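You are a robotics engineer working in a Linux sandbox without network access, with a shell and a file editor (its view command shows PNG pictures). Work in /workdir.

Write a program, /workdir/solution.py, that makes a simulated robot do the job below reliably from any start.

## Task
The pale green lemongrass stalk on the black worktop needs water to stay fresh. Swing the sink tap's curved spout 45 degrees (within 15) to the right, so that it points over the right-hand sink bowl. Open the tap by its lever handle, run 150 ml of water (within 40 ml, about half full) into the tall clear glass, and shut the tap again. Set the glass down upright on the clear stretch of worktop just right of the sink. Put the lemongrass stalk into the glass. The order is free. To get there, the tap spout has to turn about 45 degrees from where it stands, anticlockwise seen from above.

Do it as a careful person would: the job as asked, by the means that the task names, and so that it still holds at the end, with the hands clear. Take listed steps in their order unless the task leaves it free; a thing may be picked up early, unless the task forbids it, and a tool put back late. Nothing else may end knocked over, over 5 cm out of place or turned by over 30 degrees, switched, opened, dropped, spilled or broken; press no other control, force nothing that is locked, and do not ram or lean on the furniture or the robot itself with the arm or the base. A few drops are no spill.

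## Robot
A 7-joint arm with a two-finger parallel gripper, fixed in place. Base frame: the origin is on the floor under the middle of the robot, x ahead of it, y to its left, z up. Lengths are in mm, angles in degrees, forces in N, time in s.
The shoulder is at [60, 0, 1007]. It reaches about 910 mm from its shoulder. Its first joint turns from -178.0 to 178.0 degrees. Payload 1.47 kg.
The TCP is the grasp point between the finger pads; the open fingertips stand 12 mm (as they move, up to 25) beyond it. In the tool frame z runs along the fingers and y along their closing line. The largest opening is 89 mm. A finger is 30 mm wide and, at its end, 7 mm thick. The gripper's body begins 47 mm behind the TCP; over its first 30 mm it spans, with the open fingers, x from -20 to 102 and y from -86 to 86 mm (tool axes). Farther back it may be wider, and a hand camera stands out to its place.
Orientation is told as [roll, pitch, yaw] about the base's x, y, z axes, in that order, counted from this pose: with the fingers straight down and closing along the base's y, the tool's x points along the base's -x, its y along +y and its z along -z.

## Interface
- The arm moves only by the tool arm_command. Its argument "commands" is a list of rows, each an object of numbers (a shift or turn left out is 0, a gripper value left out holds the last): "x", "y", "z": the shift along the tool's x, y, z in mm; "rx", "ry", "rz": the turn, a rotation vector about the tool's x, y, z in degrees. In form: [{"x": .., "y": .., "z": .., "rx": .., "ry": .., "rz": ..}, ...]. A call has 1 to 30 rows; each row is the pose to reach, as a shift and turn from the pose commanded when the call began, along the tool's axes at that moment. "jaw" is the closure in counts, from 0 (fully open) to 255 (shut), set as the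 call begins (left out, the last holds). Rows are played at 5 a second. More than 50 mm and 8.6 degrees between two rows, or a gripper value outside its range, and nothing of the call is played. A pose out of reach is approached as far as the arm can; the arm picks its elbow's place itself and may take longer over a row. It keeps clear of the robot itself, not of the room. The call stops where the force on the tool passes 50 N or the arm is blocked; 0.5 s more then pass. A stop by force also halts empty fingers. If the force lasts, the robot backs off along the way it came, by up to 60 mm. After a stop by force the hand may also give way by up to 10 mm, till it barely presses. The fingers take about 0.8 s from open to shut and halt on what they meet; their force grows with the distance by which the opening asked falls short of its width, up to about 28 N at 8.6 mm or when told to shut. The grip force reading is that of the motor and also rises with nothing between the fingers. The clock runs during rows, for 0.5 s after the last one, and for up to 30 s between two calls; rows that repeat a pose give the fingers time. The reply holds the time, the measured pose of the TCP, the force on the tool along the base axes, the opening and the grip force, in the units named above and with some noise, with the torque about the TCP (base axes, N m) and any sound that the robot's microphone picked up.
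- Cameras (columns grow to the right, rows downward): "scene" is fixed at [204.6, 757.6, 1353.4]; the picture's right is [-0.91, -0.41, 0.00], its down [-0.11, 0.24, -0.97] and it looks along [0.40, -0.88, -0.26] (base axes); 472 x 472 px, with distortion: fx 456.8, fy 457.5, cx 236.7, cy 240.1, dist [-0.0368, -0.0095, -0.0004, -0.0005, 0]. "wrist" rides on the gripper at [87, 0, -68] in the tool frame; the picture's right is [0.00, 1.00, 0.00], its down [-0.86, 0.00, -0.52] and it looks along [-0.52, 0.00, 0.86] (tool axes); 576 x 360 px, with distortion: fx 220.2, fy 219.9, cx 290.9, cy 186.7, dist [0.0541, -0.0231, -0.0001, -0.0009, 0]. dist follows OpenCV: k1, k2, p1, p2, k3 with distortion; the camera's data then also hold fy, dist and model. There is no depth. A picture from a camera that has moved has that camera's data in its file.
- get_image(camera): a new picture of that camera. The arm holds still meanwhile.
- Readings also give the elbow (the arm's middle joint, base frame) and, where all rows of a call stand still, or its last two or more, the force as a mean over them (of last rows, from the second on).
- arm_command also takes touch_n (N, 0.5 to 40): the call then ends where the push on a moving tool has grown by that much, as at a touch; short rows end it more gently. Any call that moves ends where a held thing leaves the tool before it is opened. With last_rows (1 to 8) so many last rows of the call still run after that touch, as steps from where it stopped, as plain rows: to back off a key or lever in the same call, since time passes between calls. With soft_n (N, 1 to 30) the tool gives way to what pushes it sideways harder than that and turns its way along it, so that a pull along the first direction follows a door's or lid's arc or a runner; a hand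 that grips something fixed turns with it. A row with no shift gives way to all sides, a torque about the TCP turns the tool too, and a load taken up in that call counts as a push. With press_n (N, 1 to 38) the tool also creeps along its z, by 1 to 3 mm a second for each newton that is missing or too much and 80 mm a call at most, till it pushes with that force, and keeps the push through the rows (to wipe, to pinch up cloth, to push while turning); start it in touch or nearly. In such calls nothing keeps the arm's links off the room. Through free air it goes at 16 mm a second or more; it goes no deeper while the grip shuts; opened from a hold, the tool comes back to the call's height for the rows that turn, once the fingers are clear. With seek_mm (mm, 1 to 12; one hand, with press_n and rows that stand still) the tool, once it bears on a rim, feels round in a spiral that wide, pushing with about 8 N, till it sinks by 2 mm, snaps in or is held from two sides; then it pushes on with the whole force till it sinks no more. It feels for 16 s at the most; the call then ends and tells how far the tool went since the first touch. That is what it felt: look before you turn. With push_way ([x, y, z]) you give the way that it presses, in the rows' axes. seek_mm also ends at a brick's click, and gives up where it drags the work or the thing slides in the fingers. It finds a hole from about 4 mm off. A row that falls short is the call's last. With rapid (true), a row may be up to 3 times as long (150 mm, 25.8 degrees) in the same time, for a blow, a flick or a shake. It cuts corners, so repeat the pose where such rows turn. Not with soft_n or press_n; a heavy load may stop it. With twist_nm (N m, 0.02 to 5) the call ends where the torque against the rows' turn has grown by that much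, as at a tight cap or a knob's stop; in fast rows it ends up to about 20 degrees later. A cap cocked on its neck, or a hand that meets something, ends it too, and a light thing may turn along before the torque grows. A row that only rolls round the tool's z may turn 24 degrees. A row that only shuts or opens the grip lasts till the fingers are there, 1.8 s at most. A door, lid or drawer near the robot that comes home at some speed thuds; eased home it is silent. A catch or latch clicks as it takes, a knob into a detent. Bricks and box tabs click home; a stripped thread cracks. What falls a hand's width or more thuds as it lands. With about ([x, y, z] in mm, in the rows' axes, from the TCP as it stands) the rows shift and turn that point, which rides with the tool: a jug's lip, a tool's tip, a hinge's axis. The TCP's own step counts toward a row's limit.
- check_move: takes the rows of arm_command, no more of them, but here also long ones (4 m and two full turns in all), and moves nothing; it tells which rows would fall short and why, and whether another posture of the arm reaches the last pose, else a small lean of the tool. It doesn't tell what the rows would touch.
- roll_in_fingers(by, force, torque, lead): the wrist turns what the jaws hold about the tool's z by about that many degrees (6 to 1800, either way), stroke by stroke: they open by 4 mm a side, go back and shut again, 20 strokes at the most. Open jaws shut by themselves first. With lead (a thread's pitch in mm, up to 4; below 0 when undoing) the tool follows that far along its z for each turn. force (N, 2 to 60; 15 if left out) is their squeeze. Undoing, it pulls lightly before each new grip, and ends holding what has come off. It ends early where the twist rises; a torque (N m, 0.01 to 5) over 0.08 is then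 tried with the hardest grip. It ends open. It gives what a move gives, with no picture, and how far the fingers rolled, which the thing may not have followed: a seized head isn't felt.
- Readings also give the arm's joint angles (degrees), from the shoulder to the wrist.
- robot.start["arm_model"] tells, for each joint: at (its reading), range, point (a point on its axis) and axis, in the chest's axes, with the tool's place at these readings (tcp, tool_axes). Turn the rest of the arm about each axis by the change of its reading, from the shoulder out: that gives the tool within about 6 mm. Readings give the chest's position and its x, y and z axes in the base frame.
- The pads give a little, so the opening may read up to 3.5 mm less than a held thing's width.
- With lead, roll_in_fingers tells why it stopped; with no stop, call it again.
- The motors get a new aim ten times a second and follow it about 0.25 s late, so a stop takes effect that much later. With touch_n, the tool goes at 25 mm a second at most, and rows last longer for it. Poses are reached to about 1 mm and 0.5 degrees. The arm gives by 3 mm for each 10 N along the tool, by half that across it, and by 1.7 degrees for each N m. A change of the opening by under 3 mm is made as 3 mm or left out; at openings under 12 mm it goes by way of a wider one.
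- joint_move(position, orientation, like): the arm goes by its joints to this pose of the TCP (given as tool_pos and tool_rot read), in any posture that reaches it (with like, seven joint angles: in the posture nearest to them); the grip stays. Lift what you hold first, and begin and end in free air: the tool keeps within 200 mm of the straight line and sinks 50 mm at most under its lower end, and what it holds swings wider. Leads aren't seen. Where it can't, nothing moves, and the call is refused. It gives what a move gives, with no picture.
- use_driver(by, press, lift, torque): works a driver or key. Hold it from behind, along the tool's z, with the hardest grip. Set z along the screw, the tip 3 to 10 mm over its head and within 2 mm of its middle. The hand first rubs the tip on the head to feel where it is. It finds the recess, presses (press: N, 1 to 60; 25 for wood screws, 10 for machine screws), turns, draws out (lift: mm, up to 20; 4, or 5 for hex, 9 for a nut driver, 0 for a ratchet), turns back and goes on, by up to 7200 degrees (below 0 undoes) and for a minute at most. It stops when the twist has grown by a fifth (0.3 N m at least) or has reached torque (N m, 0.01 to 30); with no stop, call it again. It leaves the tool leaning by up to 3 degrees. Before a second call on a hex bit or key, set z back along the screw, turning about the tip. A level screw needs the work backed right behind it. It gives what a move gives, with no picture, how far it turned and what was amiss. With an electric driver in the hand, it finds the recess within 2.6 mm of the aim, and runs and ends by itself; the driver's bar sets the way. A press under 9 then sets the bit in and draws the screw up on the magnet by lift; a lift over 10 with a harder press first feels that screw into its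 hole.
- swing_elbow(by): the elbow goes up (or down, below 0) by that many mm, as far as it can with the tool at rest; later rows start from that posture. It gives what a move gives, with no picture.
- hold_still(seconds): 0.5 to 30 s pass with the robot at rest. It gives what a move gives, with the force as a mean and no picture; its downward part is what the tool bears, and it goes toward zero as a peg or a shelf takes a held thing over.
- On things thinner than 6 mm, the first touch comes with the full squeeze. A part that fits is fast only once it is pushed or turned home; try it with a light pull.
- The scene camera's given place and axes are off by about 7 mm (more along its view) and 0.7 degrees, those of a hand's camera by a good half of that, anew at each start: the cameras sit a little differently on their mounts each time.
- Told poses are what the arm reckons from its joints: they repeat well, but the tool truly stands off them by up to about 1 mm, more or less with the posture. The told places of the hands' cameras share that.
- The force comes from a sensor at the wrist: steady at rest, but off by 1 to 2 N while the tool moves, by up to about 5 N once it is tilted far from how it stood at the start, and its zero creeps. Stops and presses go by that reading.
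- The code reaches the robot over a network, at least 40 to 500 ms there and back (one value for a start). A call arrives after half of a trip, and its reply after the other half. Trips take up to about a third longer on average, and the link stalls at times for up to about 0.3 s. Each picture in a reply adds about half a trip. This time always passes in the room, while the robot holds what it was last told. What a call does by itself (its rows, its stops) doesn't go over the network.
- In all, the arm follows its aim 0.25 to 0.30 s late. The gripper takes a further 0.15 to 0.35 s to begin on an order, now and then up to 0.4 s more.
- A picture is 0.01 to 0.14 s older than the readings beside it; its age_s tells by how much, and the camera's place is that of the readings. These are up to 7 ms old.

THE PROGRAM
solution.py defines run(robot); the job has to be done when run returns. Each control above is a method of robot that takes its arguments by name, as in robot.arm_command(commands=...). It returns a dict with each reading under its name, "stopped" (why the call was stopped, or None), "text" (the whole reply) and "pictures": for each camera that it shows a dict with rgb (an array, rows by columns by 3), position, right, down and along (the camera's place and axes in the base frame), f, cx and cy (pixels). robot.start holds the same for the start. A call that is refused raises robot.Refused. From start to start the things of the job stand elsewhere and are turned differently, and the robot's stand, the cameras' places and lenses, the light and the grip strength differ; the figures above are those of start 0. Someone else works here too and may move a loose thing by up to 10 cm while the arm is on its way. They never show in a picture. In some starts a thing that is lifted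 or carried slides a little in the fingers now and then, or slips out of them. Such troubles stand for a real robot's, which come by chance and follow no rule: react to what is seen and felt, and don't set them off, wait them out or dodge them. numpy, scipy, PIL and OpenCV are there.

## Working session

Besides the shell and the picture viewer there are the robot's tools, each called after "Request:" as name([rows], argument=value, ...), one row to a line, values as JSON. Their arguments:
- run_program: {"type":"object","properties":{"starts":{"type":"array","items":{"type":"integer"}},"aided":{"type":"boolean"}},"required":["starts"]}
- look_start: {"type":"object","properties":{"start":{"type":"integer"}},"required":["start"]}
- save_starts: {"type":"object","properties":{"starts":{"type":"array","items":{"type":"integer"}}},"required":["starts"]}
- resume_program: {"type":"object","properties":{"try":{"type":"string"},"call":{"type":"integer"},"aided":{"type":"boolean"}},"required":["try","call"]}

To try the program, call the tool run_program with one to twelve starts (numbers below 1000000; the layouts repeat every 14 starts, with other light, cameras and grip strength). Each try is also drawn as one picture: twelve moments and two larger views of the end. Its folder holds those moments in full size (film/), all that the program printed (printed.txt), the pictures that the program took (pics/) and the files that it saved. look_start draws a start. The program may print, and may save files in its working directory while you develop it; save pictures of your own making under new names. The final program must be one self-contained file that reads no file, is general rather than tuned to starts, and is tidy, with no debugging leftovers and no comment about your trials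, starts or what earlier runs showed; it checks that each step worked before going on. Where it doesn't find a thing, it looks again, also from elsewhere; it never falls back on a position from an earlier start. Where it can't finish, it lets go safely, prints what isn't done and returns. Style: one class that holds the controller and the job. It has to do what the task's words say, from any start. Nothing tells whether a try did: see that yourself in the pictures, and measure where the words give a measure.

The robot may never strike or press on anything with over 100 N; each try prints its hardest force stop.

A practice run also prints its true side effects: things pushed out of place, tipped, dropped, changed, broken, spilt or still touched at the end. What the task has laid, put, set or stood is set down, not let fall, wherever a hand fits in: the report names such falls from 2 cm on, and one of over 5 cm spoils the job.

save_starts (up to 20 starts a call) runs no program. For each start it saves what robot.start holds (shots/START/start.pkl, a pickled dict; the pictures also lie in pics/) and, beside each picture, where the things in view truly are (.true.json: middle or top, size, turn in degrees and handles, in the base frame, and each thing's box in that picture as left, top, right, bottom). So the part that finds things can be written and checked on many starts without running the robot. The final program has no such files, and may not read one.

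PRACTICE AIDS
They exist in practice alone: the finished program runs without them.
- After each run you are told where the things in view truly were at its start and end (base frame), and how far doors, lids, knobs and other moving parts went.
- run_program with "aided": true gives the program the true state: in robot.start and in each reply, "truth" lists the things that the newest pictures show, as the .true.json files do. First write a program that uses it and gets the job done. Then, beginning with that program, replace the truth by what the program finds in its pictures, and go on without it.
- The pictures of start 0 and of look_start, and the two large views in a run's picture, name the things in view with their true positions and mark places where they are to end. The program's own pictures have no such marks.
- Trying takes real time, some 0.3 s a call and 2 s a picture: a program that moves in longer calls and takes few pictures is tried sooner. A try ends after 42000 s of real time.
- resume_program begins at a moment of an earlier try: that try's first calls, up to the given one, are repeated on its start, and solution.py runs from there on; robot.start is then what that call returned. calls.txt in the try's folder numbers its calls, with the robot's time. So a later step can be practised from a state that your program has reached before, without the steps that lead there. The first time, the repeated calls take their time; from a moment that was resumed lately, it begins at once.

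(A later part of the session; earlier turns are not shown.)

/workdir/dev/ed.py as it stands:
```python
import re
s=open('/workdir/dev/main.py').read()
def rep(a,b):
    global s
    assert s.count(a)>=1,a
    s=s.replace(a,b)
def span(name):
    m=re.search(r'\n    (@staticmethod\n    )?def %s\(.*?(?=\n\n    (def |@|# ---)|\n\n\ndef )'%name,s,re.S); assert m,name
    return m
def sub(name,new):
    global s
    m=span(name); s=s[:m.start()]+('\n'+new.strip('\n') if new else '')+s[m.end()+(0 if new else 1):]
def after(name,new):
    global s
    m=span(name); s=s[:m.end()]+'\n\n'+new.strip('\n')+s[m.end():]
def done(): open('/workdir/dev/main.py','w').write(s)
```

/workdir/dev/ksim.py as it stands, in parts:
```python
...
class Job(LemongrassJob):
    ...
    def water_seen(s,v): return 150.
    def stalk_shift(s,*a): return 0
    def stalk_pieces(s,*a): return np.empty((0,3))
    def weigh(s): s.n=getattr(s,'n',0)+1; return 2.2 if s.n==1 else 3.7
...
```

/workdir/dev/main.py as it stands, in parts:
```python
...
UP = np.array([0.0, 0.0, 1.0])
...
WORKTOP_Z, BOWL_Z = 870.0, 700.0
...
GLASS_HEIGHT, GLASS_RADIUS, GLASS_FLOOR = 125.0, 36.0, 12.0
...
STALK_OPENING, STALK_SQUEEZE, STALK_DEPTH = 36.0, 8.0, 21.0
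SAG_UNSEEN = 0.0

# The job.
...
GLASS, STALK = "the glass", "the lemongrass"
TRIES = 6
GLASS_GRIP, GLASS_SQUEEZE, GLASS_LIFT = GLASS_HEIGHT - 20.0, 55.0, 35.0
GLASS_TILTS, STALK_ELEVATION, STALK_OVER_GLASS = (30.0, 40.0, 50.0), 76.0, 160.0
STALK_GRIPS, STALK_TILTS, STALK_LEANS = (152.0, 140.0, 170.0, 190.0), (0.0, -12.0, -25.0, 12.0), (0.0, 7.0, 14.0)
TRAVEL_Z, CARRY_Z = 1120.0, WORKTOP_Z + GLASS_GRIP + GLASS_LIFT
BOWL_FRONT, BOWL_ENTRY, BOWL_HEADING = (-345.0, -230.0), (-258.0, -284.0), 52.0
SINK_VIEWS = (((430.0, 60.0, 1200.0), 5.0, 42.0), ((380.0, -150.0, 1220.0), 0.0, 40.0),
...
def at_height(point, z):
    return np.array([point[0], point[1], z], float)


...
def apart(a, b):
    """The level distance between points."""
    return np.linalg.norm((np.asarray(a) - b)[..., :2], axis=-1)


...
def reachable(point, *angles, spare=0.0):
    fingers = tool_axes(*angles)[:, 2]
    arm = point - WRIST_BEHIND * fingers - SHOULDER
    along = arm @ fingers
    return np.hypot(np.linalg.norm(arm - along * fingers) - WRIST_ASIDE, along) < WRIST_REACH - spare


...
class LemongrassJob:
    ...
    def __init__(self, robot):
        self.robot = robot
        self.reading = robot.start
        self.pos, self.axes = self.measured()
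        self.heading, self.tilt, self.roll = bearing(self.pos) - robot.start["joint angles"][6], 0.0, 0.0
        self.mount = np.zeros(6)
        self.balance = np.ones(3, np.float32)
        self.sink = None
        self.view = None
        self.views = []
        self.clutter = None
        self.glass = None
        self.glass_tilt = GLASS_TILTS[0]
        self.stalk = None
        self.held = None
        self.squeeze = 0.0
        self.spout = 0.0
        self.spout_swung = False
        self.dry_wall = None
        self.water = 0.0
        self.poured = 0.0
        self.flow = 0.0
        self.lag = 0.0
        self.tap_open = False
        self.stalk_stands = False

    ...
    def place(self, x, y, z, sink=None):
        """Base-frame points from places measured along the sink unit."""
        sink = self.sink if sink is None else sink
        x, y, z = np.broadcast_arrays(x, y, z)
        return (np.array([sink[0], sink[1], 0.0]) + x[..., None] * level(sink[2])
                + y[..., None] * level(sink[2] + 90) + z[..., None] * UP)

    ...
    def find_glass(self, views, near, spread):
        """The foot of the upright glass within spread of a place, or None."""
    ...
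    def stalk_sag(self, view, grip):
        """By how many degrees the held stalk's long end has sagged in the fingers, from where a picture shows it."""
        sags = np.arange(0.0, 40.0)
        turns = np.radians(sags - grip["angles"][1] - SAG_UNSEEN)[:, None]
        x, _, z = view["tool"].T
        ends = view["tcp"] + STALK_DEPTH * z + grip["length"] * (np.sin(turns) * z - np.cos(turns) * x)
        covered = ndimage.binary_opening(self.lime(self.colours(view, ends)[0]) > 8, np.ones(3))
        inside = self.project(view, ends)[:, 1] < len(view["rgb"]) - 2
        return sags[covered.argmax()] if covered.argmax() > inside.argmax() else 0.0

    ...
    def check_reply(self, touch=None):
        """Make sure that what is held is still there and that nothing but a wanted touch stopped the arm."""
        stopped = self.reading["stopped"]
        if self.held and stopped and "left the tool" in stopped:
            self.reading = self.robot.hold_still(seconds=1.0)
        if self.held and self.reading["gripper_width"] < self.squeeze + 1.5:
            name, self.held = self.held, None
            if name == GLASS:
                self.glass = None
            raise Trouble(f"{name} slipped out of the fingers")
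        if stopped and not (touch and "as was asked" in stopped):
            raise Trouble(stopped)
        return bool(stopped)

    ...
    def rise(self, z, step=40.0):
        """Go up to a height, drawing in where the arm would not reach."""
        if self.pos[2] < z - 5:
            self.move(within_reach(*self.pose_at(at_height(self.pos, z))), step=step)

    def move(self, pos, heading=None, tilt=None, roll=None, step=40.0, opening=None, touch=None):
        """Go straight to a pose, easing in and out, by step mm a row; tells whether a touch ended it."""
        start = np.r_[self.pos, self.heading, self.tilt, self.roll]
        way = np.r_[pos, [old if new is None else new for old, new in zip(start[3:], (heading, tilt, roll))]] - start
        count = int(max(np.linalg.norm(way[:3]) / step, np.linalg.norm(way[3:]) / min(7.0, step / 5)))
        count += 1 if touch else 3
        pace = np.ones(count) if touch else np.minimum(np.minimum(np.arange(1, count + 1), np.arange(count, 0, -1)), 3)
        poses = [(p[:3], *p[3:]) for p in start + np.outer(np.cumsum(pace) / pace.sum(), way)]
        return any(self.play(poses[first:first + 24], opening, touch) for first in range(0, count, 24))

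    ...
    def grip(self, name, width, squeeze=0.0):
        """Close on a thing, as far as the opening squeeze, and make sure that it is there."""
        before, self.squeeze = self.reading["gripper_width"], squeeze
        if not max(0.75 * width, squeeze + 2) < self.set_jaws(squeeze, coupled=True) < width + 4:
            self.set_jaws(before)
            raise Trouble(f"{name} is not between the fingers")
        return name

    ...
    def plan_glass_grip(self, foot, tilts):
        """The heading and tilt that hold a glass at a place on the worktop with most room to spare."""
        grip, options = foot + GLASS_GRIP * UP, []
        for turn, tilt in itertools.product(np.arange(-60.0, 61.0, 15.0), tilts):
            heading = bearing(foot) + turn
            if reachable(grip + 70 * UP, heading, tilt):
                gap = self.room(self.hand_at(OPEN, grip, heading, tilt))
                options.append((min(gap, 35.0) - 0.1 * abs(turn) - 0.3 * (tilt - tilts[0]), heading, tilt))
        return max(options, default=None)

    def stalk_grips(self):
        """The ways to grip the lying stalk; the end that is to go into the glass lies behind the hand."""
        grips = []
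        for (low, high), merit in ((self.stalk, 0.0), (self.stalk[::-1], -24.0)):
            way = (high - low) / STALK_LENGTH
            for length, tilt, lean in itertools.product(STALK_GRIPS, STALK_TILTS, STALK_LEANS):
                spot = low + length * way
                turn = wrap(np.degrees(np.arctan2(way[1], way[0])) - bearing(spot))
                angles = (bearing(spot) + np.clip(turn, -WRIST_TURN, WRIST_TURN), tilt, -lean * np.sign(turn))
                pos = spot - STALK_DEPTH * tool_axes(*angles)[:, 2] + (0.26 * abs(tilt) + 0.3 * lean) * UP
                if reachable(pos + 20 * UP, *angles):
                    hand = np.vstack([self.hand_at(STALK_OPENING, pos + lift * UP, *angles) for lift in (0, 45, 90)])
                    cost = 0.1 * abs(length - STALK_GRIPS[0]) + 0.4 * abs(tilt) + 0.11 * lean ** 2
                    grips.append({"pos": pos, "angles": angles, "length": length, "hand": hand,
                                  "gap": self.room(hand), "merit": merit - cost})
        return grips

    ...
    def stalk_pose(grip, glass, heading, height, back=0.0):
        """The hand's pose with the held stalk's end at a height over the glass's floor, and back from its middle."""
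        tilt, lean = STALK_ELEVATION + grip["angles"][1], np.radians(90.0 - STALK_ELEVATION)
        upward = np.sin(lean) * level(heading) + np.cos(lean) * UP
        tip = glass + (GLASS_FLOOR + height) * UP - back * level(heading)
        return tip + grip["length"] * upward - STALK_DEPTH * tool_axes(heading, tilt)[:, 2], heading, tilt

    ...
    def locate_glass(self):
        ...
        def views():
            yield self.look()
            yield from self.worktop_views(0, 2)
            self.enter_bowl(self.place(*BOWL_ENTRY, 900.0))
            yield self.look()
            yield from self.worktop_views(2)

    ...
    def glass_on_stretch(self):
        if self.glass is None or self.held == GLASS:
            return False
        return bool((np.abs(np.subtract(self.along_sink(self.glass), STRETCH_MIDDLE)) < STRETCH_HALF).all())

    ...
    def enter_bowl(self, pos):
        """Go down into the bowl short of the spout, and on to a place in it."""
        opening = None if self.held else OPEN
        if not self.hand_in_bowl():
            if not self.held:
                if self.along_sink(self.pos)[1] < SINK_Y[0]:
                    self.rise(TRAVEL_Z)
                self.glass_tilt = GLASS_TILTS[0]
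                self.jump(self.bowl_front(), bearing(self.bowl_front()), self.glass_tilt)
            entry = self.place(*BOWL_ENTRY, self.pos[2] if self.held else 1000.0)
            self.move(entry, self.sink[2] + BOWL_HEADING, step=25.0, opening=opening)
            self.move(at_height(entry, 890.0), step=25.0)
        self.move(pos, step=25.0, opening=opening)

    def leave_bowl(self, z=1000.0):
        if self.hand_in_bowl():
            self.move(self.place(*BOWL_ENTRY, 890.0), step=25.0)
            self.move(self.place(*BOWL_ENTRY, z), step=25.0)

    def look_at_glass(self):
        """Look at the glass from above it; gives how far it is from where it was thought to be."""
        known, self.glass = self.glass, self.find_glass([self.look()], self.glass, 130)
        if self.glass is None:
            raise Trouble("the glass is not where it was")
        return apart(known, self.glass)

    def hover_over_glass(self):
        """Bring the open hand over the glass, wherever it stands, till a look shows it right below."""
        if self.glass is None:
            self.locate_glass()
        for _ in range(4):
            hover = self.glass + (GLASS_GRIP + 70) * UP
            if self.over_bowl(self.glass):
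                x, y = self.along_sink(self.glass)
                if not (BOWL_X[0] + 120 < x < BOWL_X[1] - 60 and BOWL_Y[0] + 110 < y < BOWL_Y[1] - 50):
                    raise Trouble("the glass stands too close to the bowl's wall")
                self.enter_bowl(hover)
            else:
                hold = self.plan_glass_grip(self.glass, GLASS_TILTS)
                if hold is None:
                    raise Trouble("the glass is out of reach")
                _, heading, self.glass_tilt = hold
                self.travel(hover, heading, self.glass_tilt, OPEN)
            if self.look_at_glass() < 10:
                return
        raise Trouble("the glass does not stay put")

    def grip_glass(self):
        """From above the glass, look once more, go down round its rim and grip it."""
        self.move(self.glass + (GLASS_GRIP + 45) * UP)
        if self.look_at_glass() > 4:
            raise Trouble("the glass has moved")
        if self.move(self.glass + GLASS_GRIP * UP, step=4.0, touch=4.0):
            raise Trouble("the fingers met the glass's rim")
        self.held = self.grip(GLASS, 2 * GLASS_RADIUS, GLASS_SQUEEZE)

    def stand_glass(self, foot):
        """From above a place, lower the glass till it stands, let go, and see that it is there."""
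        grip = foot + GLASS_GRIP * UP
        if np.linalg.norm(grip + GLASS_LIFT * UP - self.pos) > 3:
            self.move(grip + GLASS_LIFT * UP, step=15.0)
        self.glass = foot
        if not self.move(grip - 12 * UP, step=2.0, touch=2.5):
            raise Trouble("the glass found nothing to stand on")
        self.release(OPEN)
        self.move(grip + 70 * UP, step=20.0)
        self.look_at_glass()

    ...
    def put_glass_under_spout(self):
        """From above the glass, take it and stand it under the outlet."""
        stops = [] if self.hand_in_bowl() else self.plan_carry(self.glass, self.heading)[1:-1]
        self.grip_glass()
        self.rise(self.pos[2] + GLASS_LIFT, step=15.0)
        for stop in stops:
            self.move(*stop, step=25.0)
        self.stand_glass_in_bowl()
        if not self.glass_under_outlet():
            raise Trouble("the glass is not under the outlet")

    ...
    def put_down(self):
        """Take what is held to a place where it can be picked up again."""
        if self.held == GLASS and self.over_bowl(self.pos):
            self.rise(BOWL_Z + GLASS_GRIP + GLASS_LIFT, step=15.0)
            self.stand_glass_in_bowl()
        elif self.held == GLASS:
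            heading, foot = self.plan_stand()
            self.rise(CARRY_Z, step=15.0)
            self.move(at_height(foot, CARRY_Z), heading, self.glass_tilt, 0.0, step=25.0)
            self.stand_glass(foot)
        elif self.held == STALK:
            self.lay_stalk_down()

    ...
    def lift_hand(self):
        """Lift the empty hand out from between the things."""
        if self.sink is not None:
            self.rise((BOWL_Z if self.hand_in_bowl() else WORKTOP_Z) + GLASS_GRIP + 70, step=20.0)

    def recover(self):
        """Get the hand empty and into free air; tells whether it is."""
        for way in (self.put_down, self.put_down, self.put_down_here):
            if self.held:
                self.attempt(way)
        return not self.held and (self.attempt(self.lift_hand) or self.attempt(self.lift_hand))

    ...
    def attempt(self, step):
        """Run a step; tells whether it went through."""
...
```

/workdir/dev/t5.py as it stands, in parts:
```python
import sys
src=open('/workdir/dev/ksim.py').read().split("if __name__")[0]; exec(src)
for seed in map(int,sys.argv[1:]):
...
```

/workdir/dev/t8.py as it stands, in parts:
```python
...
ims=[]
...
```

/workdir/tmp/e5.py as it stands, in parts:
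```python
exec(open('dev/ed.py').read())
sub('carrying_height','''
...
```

```bash
cd /workdir && python3 - <<'E'
exec(open('dev/ed.py').read())
rep("SAG_UNSEEN = 0.0\n","")
rep(' - grip["angles"][1] - SAG_UNSEEN)',' - grip["angles"][1])')
rep("GLASS_GRIP, GLASS_SQUEEZE, GLASS_LIFT = GLASS_HEIGHT - 20.0, 55.0, 35.0\n",
    "GLASS_GRIP, GLASS_HOVER = GLASS_HEIGHT - 8.0, GLASS_HEIGHT + 50.0\nGLASS_SQUEEZE, GLASS_LIFT, GLASS_STEP = 55.0, 35.0, 10.0\n")
rep("TRAVEL_Z, CARRY_Z = 1120.0, WORKTOP_Z + GLASS_GRIP + GLASS_LIFT\n","TRAVEL_Z, CARRY_Z, IN_BOWL_Z = 1120.0, WORKTOP_Z + GLASS_GRIP + GLASS_LIFT, BOWL_Z + GLASS_GRIP + 85.0\n")
rep("if reachable(grip + 70 * UP, heading, tilt):","if reachable(foot + GLASS_HOVER * UP, heading, tilt):")
rep("hover = self.glass + (GLASS_GRIP + 70) * UP","hover = self.glass + GLASS_HOVER * UP")
rep("self.move(self.glass + (GLASS_GRIP + 45) * UP)","self.move(self.glass + (GLASS_HEIGHT + 25) * UP)")
rep("self.move(grip + 70 * UP, step=20.0)","self.move(foot + GLASS_HOVER * UP, step=20.0)")
rep("WORKTOP_Z) + GLASS_GRIP + 70, step=20.0)","WORKTOP_Z) + GLASS_HOVER, step=20.0)")
rep("self.enter_bowl(self.place(*BOWL_ENTRY, 900.0))","self.enter_bowl(self.place(*BOWL_ENTRY, IN_BOWL_Z))")
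rep("at_height(entry, 890.0)","at_height(entry, IN_BOWL_Z)")
rep("self.place(*BOWL_ENTRY, 890.0)","self.place(*BOWL_ENTRY, IN_BOWL_Z)")
rep('''        """Go straight to a pose, easing in and out, by step mm a row; tells whether a touch ended it."""
''','''        """Go straight to a pose by step mm a row, slowly with the glass; tells whether a touch ended it."""
        step = min(step, GLASS_STEP) if self.held == GLASS else step
''')
rep("self.rise(self.pos[2] + GLASS_LIFT, step=15.0)","self.rise(self.pos[2] + GLASS_LIFT)")
rep("self.move(grip + GLASS_LIFT * UP, step=15.0)","self.move(grip + GLASS_LIFT * UP)")
rep("self.move(*stop, step=25.0)","self.move(*stop)")
rep("self.rise(BOWL_Z + GLASS_GRIP + GLASS_LIFT, step=15.0)","self.rise(BOWL_Z + GLASS_GRIP + GLASS_LIFT)")
rep("self.rise(CARRY_Z, step=15.0)","self.rise(CARRY_Z)")
rep("heading, self.glass_tilt, 0.0, step=25.0)","heading, self.glass_tilt, 0.0)")
# sag
rep('''grips.append({"pos": pos, "angles": angles, "length": length, "hand": hand,''','''grips.append({"pos": pos, "angles": angles, "length": length, "sag": 0.0, "hand": hand,''')
rep('''STALK_ELEVATION + grip["angles"][1], np.radians''','''STALK_ELEVATION + grip["angles"][1] - grip["sag"], np.radians''')
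rep('''        self.look_at_glass()
        if not self.glass_on_stretch():
''','''        self.look_at_glass()
        grip["sag"] = self.stalk_sag(self.view, grip)
        if not self.glass_on_stretch():
''')
done()
E
grep -n "def move" -A12 dev/main.py; cat dev/t10.py
```

```text
572:    def move(self, pos, heading=None, tilt=None, roll=None, step=40.0, opening=None, touch=None):
573-        """Go straight to a pose by step mm a row, slowly with the glass; tells whether a touch ended it."""
574-        step = min(step, GLASS_STEP) if self.held == GLASS else step
575-        start = np.r_[self.pos, self.heading, self.tilt, self.roll]
576-        way = np.r_[pos, [old if new is None else new for old, new in zip(start[3:], (heading, tilt, roll))]] - start
577-        count = int(max(np.linalg.norm(way[:3]) / step, np.linalg.norm(way[3:]) / min(7.0, step / 5)))
578-        count += 1 if touch else 3
579-        pace = np.ones(count) if touch else np.minimum(np.minimum(np.arange(1, count + 1), np.arange(count, 0, -1)), 3)
580-        poses = [(p[:3], *p[3:]) for p in start + np.outer(np.cumsum(pace) / pace.sum(), way)]
581-        return any(self.play(poses[first:first + 24], opening, touch) for first in range(0, count, 24))
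582-
583-    def travel(self, pos, heading, tilt, opening):
584-        """Take the empty hand to a pose, over the top of what stands on the worktop."""
exec(open('/workdir/dev/data.py').read())
import sys
np.set_printoptions(precision=0,suppress=True,linewidth=200)
ims=[]
for run in sorted(sum([glob.glob(f'runs/{a}_start*') for a in sys.argv[1:]],[])):
    job,V=load(run); tilt=lambda v:np.degrees(np.arccos(min(1,-v['tool'][2,2])))
    for k,v in enumerate(V):
        if k>8 and 1140<v['tcp'][2]<1190 and abs(tilt(v)-40)<1 and tilt(V[k-1])<27:
            L=min((152,140,170,190),key=lambda l:abs(1050+.7*l-v['tcp'][2])); us=[v]+([V[k+1]] if k+1<len(V) and tilt(V[k+1])>45 else [])
            t0=tilt(V[k-1]); tau=0 if t0<5 else (round(tilt(us[1])-76) if len(us)>1 else -round(t0))
            for u in us:
                grip={'angles':(0,tau,0),'length':L}; x,_,z=u['tool'].T; a=np.radians(np.arange(0,40.)-tau)[:,None]
                E=u['tcp']+21*z+L*(np.sin(a)*z-np.cos(a)*x); lm=job.lime(job.colours(u,E)[0]); ins=(job.project(u,E)[:,1]<358).argmax()
                print(run[5:],u['name'],L,tau,'sag',job.stalk_sag(u,grip),'first inside',ins,lm[:30:2])
```

```bash
cd /workdir && python3 - <<'E'
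exec(open('dev/ed.py').read())
rep('''        self.squeeze = 0.0
''','''        self.loose = False
        self.squeeze = 0.0
''')
rep('''        if self.held and stopped and "left the tool" in stopped:
''','''        self.loose = bool(self.held and stopped and "left the tool" in stopped)
        if self.loose:
''')
rep('''        for way in (self.put_down, self.put_down, self.put_down_here):
            if self.held:
                self.attempt(way)
''','''        for last in (False, False, True):
            if self.held:
                self.attempt(self.put_down_here if last or self.loose else self.put_down)
''')
rep('"""Get the hand empty and into free air; tells whether it is."""','"""Get the hand empty and into free air, carrying nothing far that has come loose; tells whether it is."""')
done()
k=open('dev/ksim.py').read()
k=k.replace("    def stalk_shift(s,*a): return 0\n","    def stalk_sag(s,*a): return 0\n")
open('dev/ksim.py','w').write(k)
E
awk 'length>120' dev/main.py; time python3 dev/ksim.py 0 70
```

```text
elbow [(15, 1122, 'pull_lever'), (55, 1122, 'pull_lever'), (17, 1123, 'pull_lever'), (50, 1123, 'pull_lever'), (66, 1123, 'pull_lever')]
j5 [(14, -75, 'grip_glass'), (21, -75, 'grip_glass'), (23, -75, 'grip_glass'), (27, -75, 'grip_glass'), (37, -75, 'grip_glass')]
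j7 [(20, -167, 'Jtake_stalk'), (23, -167, 'take_stalk'), (30, -167, 'take_stalk'), (69, -165, 'take_stalk'), (3, -160, 'take_stalk')]
j6 [(48, -81, 'stand_stalk_in_glass'), (31, -74, 'stand_stalk_in_glass'), (28, -72, 'stand_stalk_in_glass'), (59, -71, 'stand_stalk_in_glass'), (14, -57, 'Jrun_water')]
j4 [(48, -162, 'stand_stalk_in_glass'), (12, -159, 'Jrun_water'), (30, -159, 'Jrun_water'), (34, -159, 'Jrun_water'), (54, -159, 'Jrun_water')]
clut [(54, 4, 'take_stalk'), (28, 12, 'rise'), (8, 27, 'take_stalk'), (35, 28, 'take_stalk'), (31, 29, 'grip')]
cab [(57, 36, 'Jtake_stalk'), (60, 37, 'Jtake_stalk'), (54, 40, 'Jtake_stalk'), (41, 51, 'Jtake_stalk'), (12, 55, 'Jhover_over_glass')]
spout [(0, 16, 'run_water'), (1, 16, 'run_water'), (2, 16, 'run_water'), (3, 16, 'run_water'), (4, 16, 'run_water')]
real	1m37.730s
user	3m9.883s
sys	0m0.250s
```

```bash
cd /workdir && cp dev/main.py dev/main_v5.py && cp dev/main.py solution.py && python3 -c "import solution"
```

```text
(no output)
```

Request:
run_program(starts=[124,125,126,127,128,129,130,131,132,133,134,135])

```text
start 124: the program ran to its end; ended at 226 s after 101 calls; force stops 0; side effects: none; picture: runs/025_start124/film.png
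truly, at the start (base frame, mm): tap spout middle [682.0, 212.0, 1142.0], turned to 0.0 degrees (shut 0.0, open 60.0); tall glass middle [594.0, -554.0, 933.0], turned -7.0 degrees; worktop beside the sink top [450.0, -520.0, 870.0], turned -90.0 degrees; lemongrass stalk middle [402.0, -574.0, 877.0], turned 31.0 degrees
truly, at the end (base frame, mm): tap spout middle [709.0, 153.0, 1142.0], turned to 49.1 degrees (shut 0.0, open 60.0); tall glass middle [546.0, -594.0, 933.0], turned -28.0 degrees; worktop beside the sink top [450.0, -520.0, 870.0], turned -90.0 degrees; lemongrass stalk middle [560.0, -610.0, 987.0], turned -50.0 degrees; soap dispenser pump middle [703.0, -451.0, 1028.0], slid to -0.0 (shut 0.0, open 13.0); red colander middle [450.0, -830.0, 943.0], turned -90.0 degrees; pink basin middle [450.0, -830.0, 926.0], turned -90.0 degrees; soap dispenser middle [700.0, -460.0, 938.0], turned -110.0 degrees; utensil holder middle [730.0, -760.0, 970.0], turned -90.0 degrees; round board middle [835.0, -520.0, 1004.0], turned -90.0 degrees
truly, parts that move: tap spout turns from 0 (shut) to 60 (open) degrees: 0 at the start, -0.3 to 49.1 on the way, 49.1 at the end; tap lever turns from 0 (shut) to 40 (open) degrees: 0 at the start, 0 to 15 on the way, 0 at the end; soap dispenser pump slides from 0 (shut) to 13 (open) mm: -0 at the start, -0 to -0 on the way, -0 at the end
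Done, with about 143 ml in the glass.

start 125: the program ran to its end; ended at 224 s after 101 calls; force stops 0; side effects: none; picture: runs/025_start125/film.png
truly, at the start (base frame, mm): tap spout middle [732.0, 262.0, 1142.0], turned to 0.0 degrees (shut 0.0, open 60.0); tall glass middle [566.0, -563.0, 933.0], turned 79.0 degrees; worktop beside the sink top [500.0, -470.0, 870.0], turned -90.0 degrees; lemongrass stalk middle [478.0, -353.0, 878.0], turned -56.0 degrees
truly, at the end (base frame, mm): tap spout middle [760.0, 202.0, 1142.0], turned to 49.7 degrees (shut 0.0, open 60.0); tall glass middle [468.0, -522.0, 933.0], turned 106.0 degrees; worktop beside the sink top [500.0, -470.0, 870.0], turned -90.0 degrees; lemongrass stalk middle [481.0, -538.0, 987.0], turned -52.0 degrees; soap dispenser pump middle [753.0, -401.0, 1028.0], slid to -0.0 (shut 0.0, open 13.0); red colander middle [500.0, -780.0, 943.0], turned -90.0 degrees; pink basin middle [500.0, -780.0, 926.0], turned -90.0 degrees; soap dispenser middle [750.0, -410.0, 938.0], turned -110.0 degrees; utensil holder middle [780.0, -710.0, 970.0], turned -90.0 degrees; round board middle [885.0, -470.0, 1004.0], turned -90.0 degrees
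truly, parts that move: tap spout turns from 0 (shut) to 60 (open) degrees: 0 at the start, 0 to 49.7 on the way, 49.7 at the end; soap dispenser pump slides from 0 (shut) to 13 (open) mm: -0 at the start, -0 to -0 on the way, -0 at the end; tap lever turns from 0 (shut) to 40 (open) degrees: 0 at the start, 0 to 15.1 on the way, 0 at the end
Done, with about 161 ml in the glass.

start 126: the program ran to its end; ended at 331 s after 155 calls; force stops 0; side effects: none; picture: runs/025_start126/film.png
truly, at the start (base frame, mm): tap spout middle [732.0, 262.0, 1142.0], turned to 0.0 degrees (shut 0.0, open 60.0); tall glass middle [577.0, -453.0, 933.0], turned 16.0 degrees; worktop beside the sink top [500.0, -470.0, 870.0], turned -90.0 degrees; lemongrass stalk middle [335.0, -392.0, 877.0], turned 79.0 degrees
truly, at the end (base frame, mm): tap spout middle [759.0, 203.0, 1142.0], turned to 48.8 degrees (shut 0.0, open 60.0); tall glass middle [501.0, -469.0, 933.0], turned 41.0 degrees; worktop beside the sink top [500.0, -470.0, 870.0], turned -90.0 degrees; lemongrass stalk middle [515.0, -485.0, 987.0], turned -49.0 degrees; soap dispenser pump middle [753.0, -401.0, 1028.0], slid to -0.0 (shut 0.0, open 13.0); red colander middle [500.0, -780.0, 943.0], turned -90.0 degrees; pink basin middle [500.0, -780.0, 926.0], turned -90.0 degrees; soap dispenser middle [750.0, -410.0, 938.0], turned -110.0 degrees; utensil holder middle [780.0, -710.0, 970.0], turned -90.0 degrees; round board middle [885.0, -470.0, 1004.0], turned -90.0 degrees
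truly, parts that move: tap spout turns from 0 (shut) to 60 (open) degrees: 0 at the start, -0.6 to 48.8 on the way, 48.8 at the end; soap dispenser pump slides from 0 (shut) to 13 (open) mm: -0 at the start, -0 to -0 on the way, -0 at the end; tap lever turns from 0 (shut) to 40 (open) degrees: 0 at the start, 0 to 15.4 on the way, 0 at the end
place_stalk: the lemongrass is not between the fingers
place_stalk: the lemongrass is not where it was
place_stalk: the lemongrass met the glass
Done, with about 143 ml in the glass.

start 127: the program ran to its end; ended at 220 s after 103 calls; force stops 0; side effects: none; picture: runs/025_start127/film.png
truly, at the start (base frame, mm): tap spout middle [732.0, 212.0, 1142.0], turned to 0.0 degrees (shut 0.0, open 60.0); tall glass middle [529.0, -558.0, 933.0], turned -143.0 degrees; worktop beside the sink top [500.0, -520.0, 870.0], turned -90.0 degrees; lemongrass stalk middle [355.0, -410.0, 877.0], turned 98.0 degrees
truly, at the end (base frame, mm): tap spout middle [758.0, 154.0, 1142.0], turned to 48.3 degrees (shut 0.0, open 60.0); tall glass middle [501.0, -519.0, 933.0], turned -143.0 degrees; worktop beside the sink top [500.0, -520.0, 870.0], turned -90.0 degrees; lemongrass stalk middle [514.0, -536.0, 987.0], turned -53.0 degrees; soap dispenser pump middle [753.0, -451.0, 1028.0], slid to -0.0 (shut 0.0, open 13.0); red colander middle [500.0, -830.0, 943.0], turned -90.0 degrees; pink basin middle [500.0, -830.0, 926.0], turned -90.0 degrees; soap dispenser middle [750.0, -460.0, 938.0], turned -110.0 degrees; utensil holder middle [780.0, -760.0, 970.0], turned -90.0 degrees; round board middle [885.0, -520.0, 1004.0], turned -90.0 degrees
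truly, parts that move: tap spout turns from 0 (shut) to 60 (open) degrees: 0 at the start, -0.2 to 48.4 on the way, 48.3 at the end; soap dispenser pump slides from 0 (shut) to 13 (open) mm: -0 at the start, -0 to -0 on the way, -0 at the end; tap lever turns from 0 (shut) to 40 (open) degrees: 0 at the start, 0 to 14.7 on the way, 0.1 at the end
Done, with about 146 ml in the glass.

start 128: the program ran to its end; ended at 234 s after 110 calls; force stops 0; side effects: none; picture: runs/025_start128/film.png
truly, at the start (base frame, mm): tap spout middle [782.0, 212.0, 1142.0], turned to 0.0 degrees (shut 0.0, open 60.0); tall glass middle [598.0, -375.0, 933.0], turned 33.0 degrees; worktop beside the sink top [550.0, -520.0, 870.0], turned -90.0 degrees; lemongrass stalk middle [393.0, -469.0, 877.0], turned 66.0 degrees
truly, at the end (base frame, mm): tap spout middle [808.0, 154.0, 1142.0], turned to 48.5 degrees (shut 0.0, open 60.0); tall glass middle [550.0, -521.0, 933.0], turned 21.0 degrees; worktop beside the sink top [550.0, -520.0, 870.0], turned -90.0 degrees; lemongrass stalk middle [565.0, -536.0, 987.0], turned -47.0 degrees; soap dispenser pump middle [803.0, -451.0, 1028.0], slid to -0.0 (shut 0.0, open 13.0); red colander middle [550.0, -830.0, 943.0], turned -90.0 degrees; soap dispenser middle [800.0, -460.0, 938.0], turned -110.0 degrees; pink basin middle [550.0, -830.0, 926.0], turned -90.0 degrees; utensil holder middle [830.0, -760.0, 970.0], turned -90.0 degrees; round board middle [935.0, -520.0, 1004.0], turned -90.0 degrees
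truly, parts that move: tap spout turns from 0 (shut) to 60 (open) degrees: 0 at the start, -0.2 to 48.5 on the way, 48.5 at the end; soap dispenser pump slides from 0 (shut) to 13 (open) mm: -0 at the start, -0 to -0 on the way, -0 at the end; tap lever turns from 0 (shut) to 40 (open) degrees: 0 at the start, 0 to 15.6 on the way, -0 at the end
fill_glass: the glass slipped out of the fingers
Done, with about 178 ml in the glass.

start 129: the program ran to its end; ended at 218 s after 100 calls; force stops 0; side effects: none; picture: runs/025_start129/film.png
truly, at the start (base frame, mm): tap spout middle [732.0, 212.0, 1142.0], turned to 0.0 degrees (shut 0.0, open 60.0); tall glass middle [650.0, -381.0, 933.0], turned 54.0 degrees; worktop beside the sink top [500.0, -520.0, 870.0], turned -90.0 degrees; lemongrass stalk middle [447.0, -543.0, 877.0], turned 107.0 degrees
truly, at the end (base frame, mm): tap spout middle [758.0, 154.0, 1142.0], turned to 48.4 degrees (shut 0.0, open 60.0); tall glass middle [568.0, -524.0, 933.0], turned 22.0 degrees; worktop beside the sink top [500.0, -520.0, 870.0], turned -90.0 degrees; lemongrass stalk middle [581.0, -539.0, 987.0], turned -46.0 degrees; soap dispenser pump middle [753.0, -451.0, 1028.0], slid to -0.0 (shut 0.0, open 13.0); red colander middle [500.0, -830.0, 943.0], turned -90.0 degrees; pink basin middle [500.0, -830.0, 926.0], turned -90.0 degrees; soap dispenser middle [750.0, -460.0, 938.0], turned -110.0 degrees; utensil holder middle [780.0, -760.0, 970.0], turned -90.0 degrees; round board middle [885.0, -520.0, 1004.0], turned -90.0 degrees
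truly, parts that move: tap spout turns from 0 (shut) to 60 (open) degrees: 0 at the start, -0.2 to 48.5 on the way, 48.4 at the end; soap dispenser pump slides from 0 (shut) to 13 (open) mm: -0 at the start, -0 to -0 on the way, -0 at the end; tap lever turns from 0 (shut) to 40 (open) degrees: 0 at the start, 0 to 15.2 on the way, 0 at the end
Done, with about 170 ml in the glass.

start 130: the program ran to its end; ended at 221 s after 101 calls; force stops 0; side effects: none; picture: runs/025_start130/film.png
truly, at the start (base frame, mm): tap spout middle [732.0, 312.0, 1142.0], turned to 0.0 degrees (shut 0.0, open 60.0); tall glass middle [620.0, -521.0, 933.0], turned 12.0 degrees; worktop beside the sink top [500.0, -420.0, 870.0], turned -90.0 degrees; lemongrass stalk middle [359.0, -322.0, 877.0], turned -128.0 degrees; soap dispenser pump middle [753.0, -351.0, 1028.0], slid to -0.0 (shut 0.0, open 13.0)
truly, at the end (base frame, mm): tap spout middle [759.0, 253.0, 1142.0], turned to 49.2 degrees (shut 0.0, open 60.0); tall glass middle [498.0, -419.0, 933.0], turned 25.0 degrees; worktop beside the sink top [500.0, -420.0, 870.0], turned -90.0 degrees; lemongrass stalk middle [513.0, -434.0, 987.0], turned -45.0 degrees; soap dispenser pump middle [753.0, -351.0, 1028.0], slid to -0.0 (shut 0.0, open 13.0); red colander middle [500.0, -730.0, 943.0], turned -90.0 degrees; pink basin middle [500.0, -730.0, 926.0], turned -90.0 degrees; soap dispenser middle [750.0, -360.0, 938.0], turned -110.0 degrees; utensil holder middle [780.0, -660.0, 970.0], turned -90.0 degrees; round board middle [885.0, -420.0, 1004.0], turned -90.0 degrees
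truly, parts that move: tap spout turns from 0 (shut) to 60 (open) degrees: 0 at the start, -0.3 to 49.2 on the way, 49.2 at the end; soap dispenser pump slides from 0 (shut) to 13 (open) mm: -0 at the start, -0 to -0 on the way, -0 at the end; tap lever turns from 0 (shut) to 40 (open) degrees: 0 at the start, 0 to 15.6 on the way, 0 at the end
Done, with about 146 ml in the glass.

start 131: the program ran to its end; ended at 244 s after 112 calls; force stops 0; side effects: none; picture: runs/025_start131/film.png
truly, at the start (base frame, mm): tap spout middle [732.0, 212.0, 1142.0], turned to 0.0 degrees (shut 0.0, open 60.0); tall glass middle [352.0, -625.0, 933.0], turned 19.0 degrees; worktop beside the sink top [500.0, -520.0, 870.0], turned -90.0 degrees; lemongrass stalk middle [518.0, -537.0, 877.0], turned -169.0 degrees
truly, at the end (base frame, mm): tap spout middle [759.0, 153.0, 1142.0], turned to 48.8 degrees (shut 0.0, open 60.0); tall glass middle [566.0, -595.0, 933.0], turned 24.0 degrees; worktop beside the sink top [500.0, -520.0, 870.0], turned -90.0 degrees; lemongrass stalk middle [577.0, -613.0, 987.0], turned -53.0 degrees; soap dispenser pump middle [753.0, -451.0, 1028.0], slid to -0.0 (shut 0.0, open 13.0); red colander middle [500.0, -830.0, 943.0], turned -90.0 degrees; pink basin middle [500.0, -830.0, 926.0], turned -90.0 degrees; soap dispenser middle [750.0, -460.0, 938.0], turned -110.0 degrees; utensil holder middle [780.0, -760.0, 970.0], turned -90.0 degrees; round board middle [885.0, -520.0, 1004.0], turned -90.0 degrees
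truly, parts that move: tap spout turns from 0 (shut) to 60 (open) degrees: 0 at the start, -0.3 to 48.8 on the way, 48.8 at the end; soap dispenser pump slides from 0 (shut) to 13 (open) mm: -0 at the start, -0 to -0 on the way, -0 at the end; tap lever turns from 0 (shut) to 40 (open) degrees: 0 at the start, 0 to 14.8 on the way, 0 at the end
set_glass_on_worktop: the glass slipped out of the fingers
Done, with about 164 ml in the glass.

start 132: the program ran to its end; ended at 216 s after 101 calls; force stops 0; side effects: none; picture: runs/025_start132/film.png
truly, at the start (base frame, mm): tap spout middle [732.0, 312.0, 1142.0], turned to 0.0 degrees (shut 0.0, open 60.0); tall glass middle [651.0, -507.0, 933.0], turned 40.0 degrees; worktop beside the sink top [500.0, -420.0, 870.0], turned -90.0 degrees; lemongrass stalk middle [440.0, -446.0, 877.0], turned 155.0 degrees
truly, at the end (base frame, mm): tap spout middle [760.0, 253.0, 1142.0], turned to 49.6 degrees (shut 0.0, open 60.0); tall glass middle [534.0, -395.0, 933.0], turned 27.0 degrees; worktop beside the sink top [500.0, -420.0, 870.0], turned -90.0 degrees; lemongrass stalk middle [549.0, -409.0, 987.0], turned -41.0 degrees; soap dispenser pump middle [753.0, -351.0, 1028.0], slid to -0.0 (shut 0.0, open 13.0); red colander middle [500.0, -730.0, 943.0], turned -90.0 degrees; pink basin middle [500.0, -730.0, 926.0], turned -90.0 degrees; soap dispenser middle [750.0, -360.0, 938.0], turned -110.0 degrees; utensil holder middle [780.0, -660.0, 970.0], turned -90.0 degrees; round board middle [885.0, -420.0, 1004.0], turned -90.0 degrees
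truly, parts that move: tap spout turns from 0 (shut) to 60 (open) degrees: 0 at the start, 0 to 49.6 on the way, 49.6 at the end; soap dispenser pump slides from 0 (shut) to 13 (open) mm: -0 at the start, -0 to -0 on the way, -0 at the end; tap lever turns from 0 (shut) to 40 (open) degrees: 0 at the start, 0 to 15.1 on the way, 0.2 at the end
Done, with about 149 ml in the glass.

start 133: the program ran to its end; ended at 208 s after 100 calls; force stops 0; side effects: none; picture: runs/025_start133/film.png
truly, at the start (base frame, mm): tap spout middle [782.0, 262.0, 1142.0], turned to 0.0 degrees (shut 0.0, open 60.0); tall glass middle [619.0, -337.0, 933.0], turned 129.0 degrees; worktop beside the sink top [550.0, -470.0, 870.0], turned -90.0 degrees; lemongrass stalk middle [413.0, -445.0, 877.0], turned 8.0 degrees
truly, at the end (base frame, mm): tap spout middle [809.0, 203.0, 1142.0], turned to 49.2 degrees (shut 0.0, open 60.0); tall glass middle [560.0, -531.0, 933.0], turned 138.0 degrees; worktop beside the sink top [550.0, -470.0, 870.0], turned -90.0 degrees; lemongrass stalk middle [576.0, -546.0, 987.0], turned -43.0 degrees; soap dispenser pump middle [803.0, -401.0, 1028.0], slid to -0.0 (shut 0.0, open 13.0); red colander middle [550.0, -780.0, 943.0], turned -90.0 degrees; pink basin middle [550.0, -780.0, 926.0], turned -90.0 degrees; soap dispenser middle [800.0, -410.0, 938.0], turned -110.0 degrees; utensil holder middle [830.0, -710.0, 970.0], turned -90.0 degrees; round board middle [935.0, -470.0, 1004.0], turned -90.0 degrees
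truly, parts that move: tap spout turns from 0 (shut) to 60 (open) degrees: 0 at the start, -0.2 to 49.2 on the way, 49.2 at the end; soap dispenser pump slides from 0 (shut) to 13 (open) mm: -0 at the start, -0 to -0 on the way, -0 at the end; tap lever turns from 0 (shut) to 40 (open) degrees: 0 at the start, 0 to 15.1 on the way, 0 at the end
Done, with about 149 ml in the glass.

start 134: the program ran to its end; ended at 263 s after 115 calls; force stops 0; side effects: none; picture: runs/025_start134/film.png
truly, at the start (base frame, mm): tap spout middle [682.0, 262.0, 1142.0], turned to 0.0 degrees (shut 0.0, open 60.0); tall glass middle [450.0, -417.0, 933.0], turned -153.0 degrees; worktop beside the sink top [450.0, -470.0, 870.0], turned -90.0 degrees; lemongrass stalk middle [441.0, -588.0, 877.0], turned -175.0 degrees
truly, at the end (base frame, mm): tap spout middle [709.0, 203.0, 1142.0], turned to 48.9 degrees (shut 0.0, open 60.0); tall glass middle [483.0, -420.0, 933.0], turned 158.0 degrees; worktop beside the sink top [450.0, -470.0, 870.0], turned -90.0 degrees; lemongrass stalk middle [498.0, -434.0, 987.0], turned 135.0 degrees; soap dispenser pump middle [703.0, -401.0, 1028.0], slid to -0.0 (shut 0.0, open 13.0); red colander middle [450.0, -780.0, 943.0], turned -90.0 degrees; pink basin middle [450.0, -780.0, 926.0], turned -90.0 degrees; soap dispenser middle [700.0, -410.0, 938.0], turned -110.0 degrees; utensil holder middle [730.0, -710.0, 970.0], turned -90.0 degrees; round board middle [835.0, -470.0, 1004.0], turned -90.0 degrees
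truly, parts that move: tap spout turns from 0 (shut) to 60 (open) degrees: 0 at the start, 0 to 48.9 on the way, 48.9 at the end; tap lever turns from 0 (shut) to 40 (open) degrees: 0 at the start, 0 to 15 on the way, 0 at the end; soap dispenser pump slides from 0 (shut) to 13 (open) mm: -0 at the start, -0 to -0 on the way, -0 at the end
set_glass_on_worktop: the glass slipped out of the fingers
Done, with about 152 ml in the glass.

start 135: the program ran to its end; ended at 231 s after 100 calls; force stops 0; side effects: none; picture: runs/025_start135/film.png
truly, at the start (base frame, mm): tap spout middle [732.0, 212.0, 1142.0], turned to 0.0 degrees (shut 0.0, open 60.0); tall glass middle [471.0, -415.0, 933.0], turned -75.0 degrees; worktop beside the sink top [500.0, -520.0, 870.0], turned -90.0 degrees; lemongrass stalk middle [327.0, -580.0, 877.0], turned -97.0 degrees
truly, at the end (base frame, mm): tap spout middle [758.0, 154.0, 1142.0], turned to 48.5 degrees (shut 0.0, open 60.0); tall glass middle [499.0, -519.0, 933.0], turned -79.0 degrees; worktop beside the sink top [500.0, -520.0, 870.0], turned -90.0 degrees; lemongrass stalk middle [513.0, -534.0, 987.0], turned -50.0 degrees; soap dispenser pump middle [753.0, -451.0, 1028.0], slid to -0.0 (shut 0.0, open 13.0); red colander middle [500.0, -830.0, 943.0], turned -90.0 degrees; pink basin middle [500.0, -830.0, 926.0], turned -90.0 degrees; soap dispenser middle [750.0, -460.0, 938.0], turned -110.0 degrees; utensil holder middle [780.0, -760.0, 970.0], turned -90.0 degrees; round board middle [885.0, -520.0, 1004.0], turned -90.0 degrees
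truly, parts that move: tap spout turns from 0 (shut) to 60 (open) degrees: 0 at the start, -0.5 to 48.5 on the way, 48.5 at the end; soap dispenser pump slides from 0 (shut) to 13 (open) mm: -0 at the start, -0 to -0 on the way, -0 at the end; tap lever turns from 0 (shut) to 40 (open) degrees: 0 at the start, 0 to 15.4 on the way, 0 at the end
Done, with about 161 ml in the glass.
```

```bash
cd /workdir && cmp solution.py dev/main.py && cmp solution.py runs/025_start124/solution.py && echo same; cat dev/t8.py; cat dev/data.py; cat dev/t6.py
```

```text
same
exec(open('/workdir/dev/data.py').read())
import sys
np.set_printoptions(precision=1,suppress=True,linewidth=170)
ims=[]
for run in sorted(glob.glob(f'runs/{sys.argv[1]}_start*')):
    job,V=load(run); tilt=lambda v:np.degrees(np.arccos(min(1,-v['tool'][2,2])))
    ks=[k for k,v in enumerate(V) if k>6 and 1030<v['tcp'][2]<1060 and 25<tilt(v)<55 and k>max(j for j,u in enumerate(V) if u['tcp'][2]<880)]
    v=V[ks[0]]; job.glass=job.find_glass([v],at_height(v['tcp'],870),60)
    c=job.wall_colours(v); raw=np.exp(c)-12; c+=2*(c-c.mean(-1,keepdims=True))
    st=np.median(np.linalg.norm(ndimage.gaussian_filter(c,(2,2,0),order=(1,0,0)),axis=-1),axis=1); k=24+st[24:-8].argmax()
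    ml=np.pi*(WALL_RADII[:k]**2).sum()/1000
    p=job.project(v,job.glass+70*UP).astype(int); im=cv2.resize(np.pad(v['rgb'],((90,90),(90,90),(0,0)))[p[1]+20:p[1]+160,p[0]+25:p[0]+155].astype(np.uint8)[...,::-1].copy(),None,fx=1.6,fy=1.6)
    side=np.degrees(np.arctan2(*(job.glass-v['origin'])[1::-1])); vol=np.pi*np.cumsum(WALL_RADII**2)/1000
    for m in (110,190):
        j=np.searchsorted(vol,m); q=(job.project(v,job.glass+WALL_HEIGHTS[j]*UP+WALL_RADII[j]*level(side+np.array([-25,0,25.])))-p+[65,70])*1.6
        for x in q: cv2.circle(im,tuple(int(round(a)) for a in x),1,(0,0,255),-1)
    cv2.putText(im,run.split('start')[1]+' %.0f ml'%ml,(2,14),0,.5,(0,255,255)); ims.append(im)
    ins=[u for u in V if tilt(u)>50 and u['tcp'][2]>1100]
    g=None
    if ins:
        u=ins[-1]; u['opening']=13.; job.mask_hand(u); g=job.find_glass([u],job.glass,130)
    print(run,round(ml),'insertion view',ins and ins[-1]['name'],None if g is None else g-job.glass)
ims+=[ims[0]*0]*(-len(ims)%6)
cv2.imwrite('tmp/m.png',np.vstack([np.hstack(ims[k:k+6]) for k in range(0,len(ims),6)]))
"""cached runs: job (calibrated), views, and the true stalk / glass at each picture, from log.txt"""
exec(open('/workdir/dev/test_see.py').read().split("\nif __name__")[0])
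import re,os
def load(run):
    i=int(re.search(r'start(\d+)',run).group(1)); job=LemongrassJob(Fake(i%14)); fs=sorted(glob.glob(run+'/pics/*wrist.png'))
    c='/workdir/tmp/cal_'+os.path.basename(run)+'.pkl'
    ops={}
    if os.path.exists(run+'/views.json'): ops=json.load(open(run+'/views.json'))
    def vw(f):
        v=view(job,f)
        v['name']=os.path.basename(f)[:3]; v['file']=f
        if np.degrees(np.arccos(min(1,-v['tool'][2,2])))<27 and v['tcp'][2]<1010: v['opening']=60.
        return v
    V=[vw(f) for f in fs]
    if os.path.exists(c): job.mount,job.sink,job.balance=pickle.load(open(c,'rb'))
    else:
        job.views=V[:2]; job.calibrate_on_fingers(); job.sink=job.search_sink(); job.fit_sink(); job.views=V[:5]; job.fit_sink(); pickle.dump((job.mount,job.sink,job.balance),open(c,'wb'))
    job.views=V[:5]
    for v in V: job.mask_hand(v)
    T={t['name']:t for t in json.load(open(f'/workdir/shots/{i%14}/pics/000_scene.true.json'))['things']}
    S=T['lemongrass stalk']; job.S=at_height(S['centre'],876.5)+np.outer([-110,110],level(S['yaw'])); job.G=at_height(T['tall glass']['centre'],870)
    return job,V
exec(open('/workdir/dev/data.py').read())
import sys
np.set_printoptions(precision=0,suppress=True,linewidth=170)
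run=sys.argv[1]; job,V=load(run)
for v in V[6:]:
    h=np.degrees(np.arctan2(*(v['origin']-v['tcp']+68*v['tool'][:,2])[1::-1])); t=np.degrees(np.arccos(min(1,-v['tool'][2,2])))
    e=job.find_stalk(v,job.place(*STRETCH_MIDDLE,870.),400) if v['tcp'][2]>900 and v['tcp'][1]<-200 else None
    print(v['name'],v['tcp'],'h%.0f t%.0f'%(h,t),None if e is None else (e.mean(0)[:2],round(np.degrees(np.arctan2(*(e[1]-e[0])[1::-1])))))
```

```bash
cd /workdir && python3 - <<'E'
s=open('dev/t8.py').read()
a=s.index("    v=V[ks[0]]"); b=s.index("    c=job.wall_colours")
s=s[:a]+"""    hits=[(V[k],g) for k in ks for g in [job.find_glass([V[k]],at_height(V[k]['tcp'],870),30)] if g is not None and apart(g,V[k]['tcp'])<15]
    if not hits: print(run,'no view'); continue
    v,job.glass=hits[-1]
"""+s[b:]
s=s[:s.index("    ins=[u")]+"    print(run,v['name'],round(ml))\n"+s[s.index("ims+=[ims[0]"):]
open('dev/t8.py','w').write(s)
E
python3 dev/t8.py 025; for s in 126 128 131 134; do echo == $s; python3 dev/t6.py runs/025_start$s; done
```

```text
runs/025_start124 096 158
runs/025_start125 095 152
runs/025_start126 093 143
runs/025_start127 095 158
runs/025_start128 105 155
runs/025_start129 092 149
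runs/025_start130 095 155
runs/025_start131 108 146
runs/025_start132 093 146
runs/025_start133 no view
runs/025_start134 112 155
runs/025_start135 094 146
== 126
029 [ 578. -453. 1044.] h-41 t30 None
031 [ 578. -453. 1019.] h-41 t30 None
048 [684. 108. 874.] h52 t30 None
072 [685. 108. 874.] h52 t30 None
074 [684. 105. 875.] h52 t30 None
076 [684. 106. 849.] h52 t30 None
088 [ 501. -469. 1021.] h-46 t30 None
093 [ 501. -468. 1044.] h-46 t30 None
098 [ 343. -352.  987.] h80 t0 (array([ 335., -392.]), 79)
109 [ 343. -352.  987.] h79 t0 None
114 [ 481. -337. 1199.] h-30 t38 (array([ 379., -478.]), 82)
117 [ 512. -537. 1200.] h-40 t38 (array([ 379., -481.]), 82)
120 [ 390. -403.  986.] h83 t0 (array([ 379., -481.]), 82)
133 [ 490. -355. 1182.] h-39 t40 None
151 [ 482. -337. 1199.] h-30 t38 None
153 [ 512. -535. 1200.] h-39 t38 None
156 [ 342. -505. 1199.] h-75 t38 (array([ 322., -441.]), -59)
158 [ 341. -377. 1199.] h-45 t38 (array([ 320., -439.]), -59)
161 [ 341. -473.  986.] h-59 t0 (array([ 321., -440.]), -59)
173 [ 388. -449. 1156.] h-54 t40 None
187 [ 481. -336. 1199.] h-30 t38 (array([ 534., -558.]), 113)
189 [ 511. -537. 1199.] h-40 t38 None
== 128
028 [ 599. -375. 1045.] h-35 t30 None
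031 [ 599. -374. 1020.] h-35 t30 None
038 [ 598. -375. 1045.] h-35 t30 None
041 [ 608. -382. 1045.] h-35 t30 None
043 [ 608. -382. 1020.] h-35 t30 None
059 [731.  60. 875.] h52 t30 None
084 [736.  65. 875.] h51 t30 None
086 [736.  65. 876.] h51 t30 None
088 [736.  66. 849.] h51 t30 None
100 [ 552. -517. 1021.] h-47 t30 None
105 [ 552. -519. 1046.] h-47 t30 None
110 [ 409. -430.  988.] h66 t0 (array([ 392., -469.]), 66)
123 [ 540. -405. 1157.] h-41 t40 (array([ 418., -295.]), 142)
137 [ 531. -385. 1200.] h-31 t38 (array([ 582., -610.]), 113)
139 [ 538. -559. 1200.] h-40 t38 None
== 131
030 [ 354. -624. 1045.] h-65 t40 (array([ 518., -537.]), -169)
033 [ 352. -624. 1020.] h-65 t40 (array([ 518., -537.]), -169)
051 [683.  57. 875.] h52 t40 None
076 [685.  58. 874.] h52 t30 None
078 [685.  55. 875.] h52 t30 None
080 [683.  55. 850.] h52 t30 None
087 [634.   7. 871.] h52 t30 None
090 [642.  32. 875.] h52 t30 None
092 [642.  31. 850.] h52 t30 None
103 [ 566. -595. 1021.] h-50 t30 None
108 [ 566. -593. 1045.] h-50 t30 None
113 [ 436. -543.  988.] h-169 t0 (array([ 519., -537.]), -169)
126 [ 453. -570. 1183.] h-56 t40 (array([ 408., -489.]), -54)
140 [ 481. -388. 1200.] h-30 t38 None
142 [ 505. -581. 1200.] h-40 t38 None
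== 134
028 [ 451. -416. 1045.] h-47 t30 (array([ 441., -588.]), -175)
034 [ 533. -406. 1046.] h-41 t30 (array([ 440., -588.]), -175)
036 [ 534. -404. 1020.] h-41 t30 (array([ 440., -588.]), -175)
054 [631. 107. 875.] h51 t30 None
078 [632. 107. 875.] h51 t30 None
080 [631. 107. 875.] h51 t30 None
082 [632. 107. 851.] h51 t30 None
091 [589.  65. 876.] h51 t30 None
093 [589.  57. 875.] h51 t30 None
095 [589.  57. 851.] h51 t30 None
107 [ 482. -418. 1023.] h-45 t30 (array([ 441., -589.]), -175)
112 [ 482. -418. 1045.] h-45 t30 (array([ 441., -588.]), -175)
116 [ 468. -514.  993.] h5 t0 (array([ 438., -589.]), -175)
129 [ 368. -404. 1184.] h-53 t40 None
143 [ 429. -337. 1200.] h-31 t38 (array([ 535., -490.]), 129)
145 [ 459. -537. 1200.] h-41 t38 None
```

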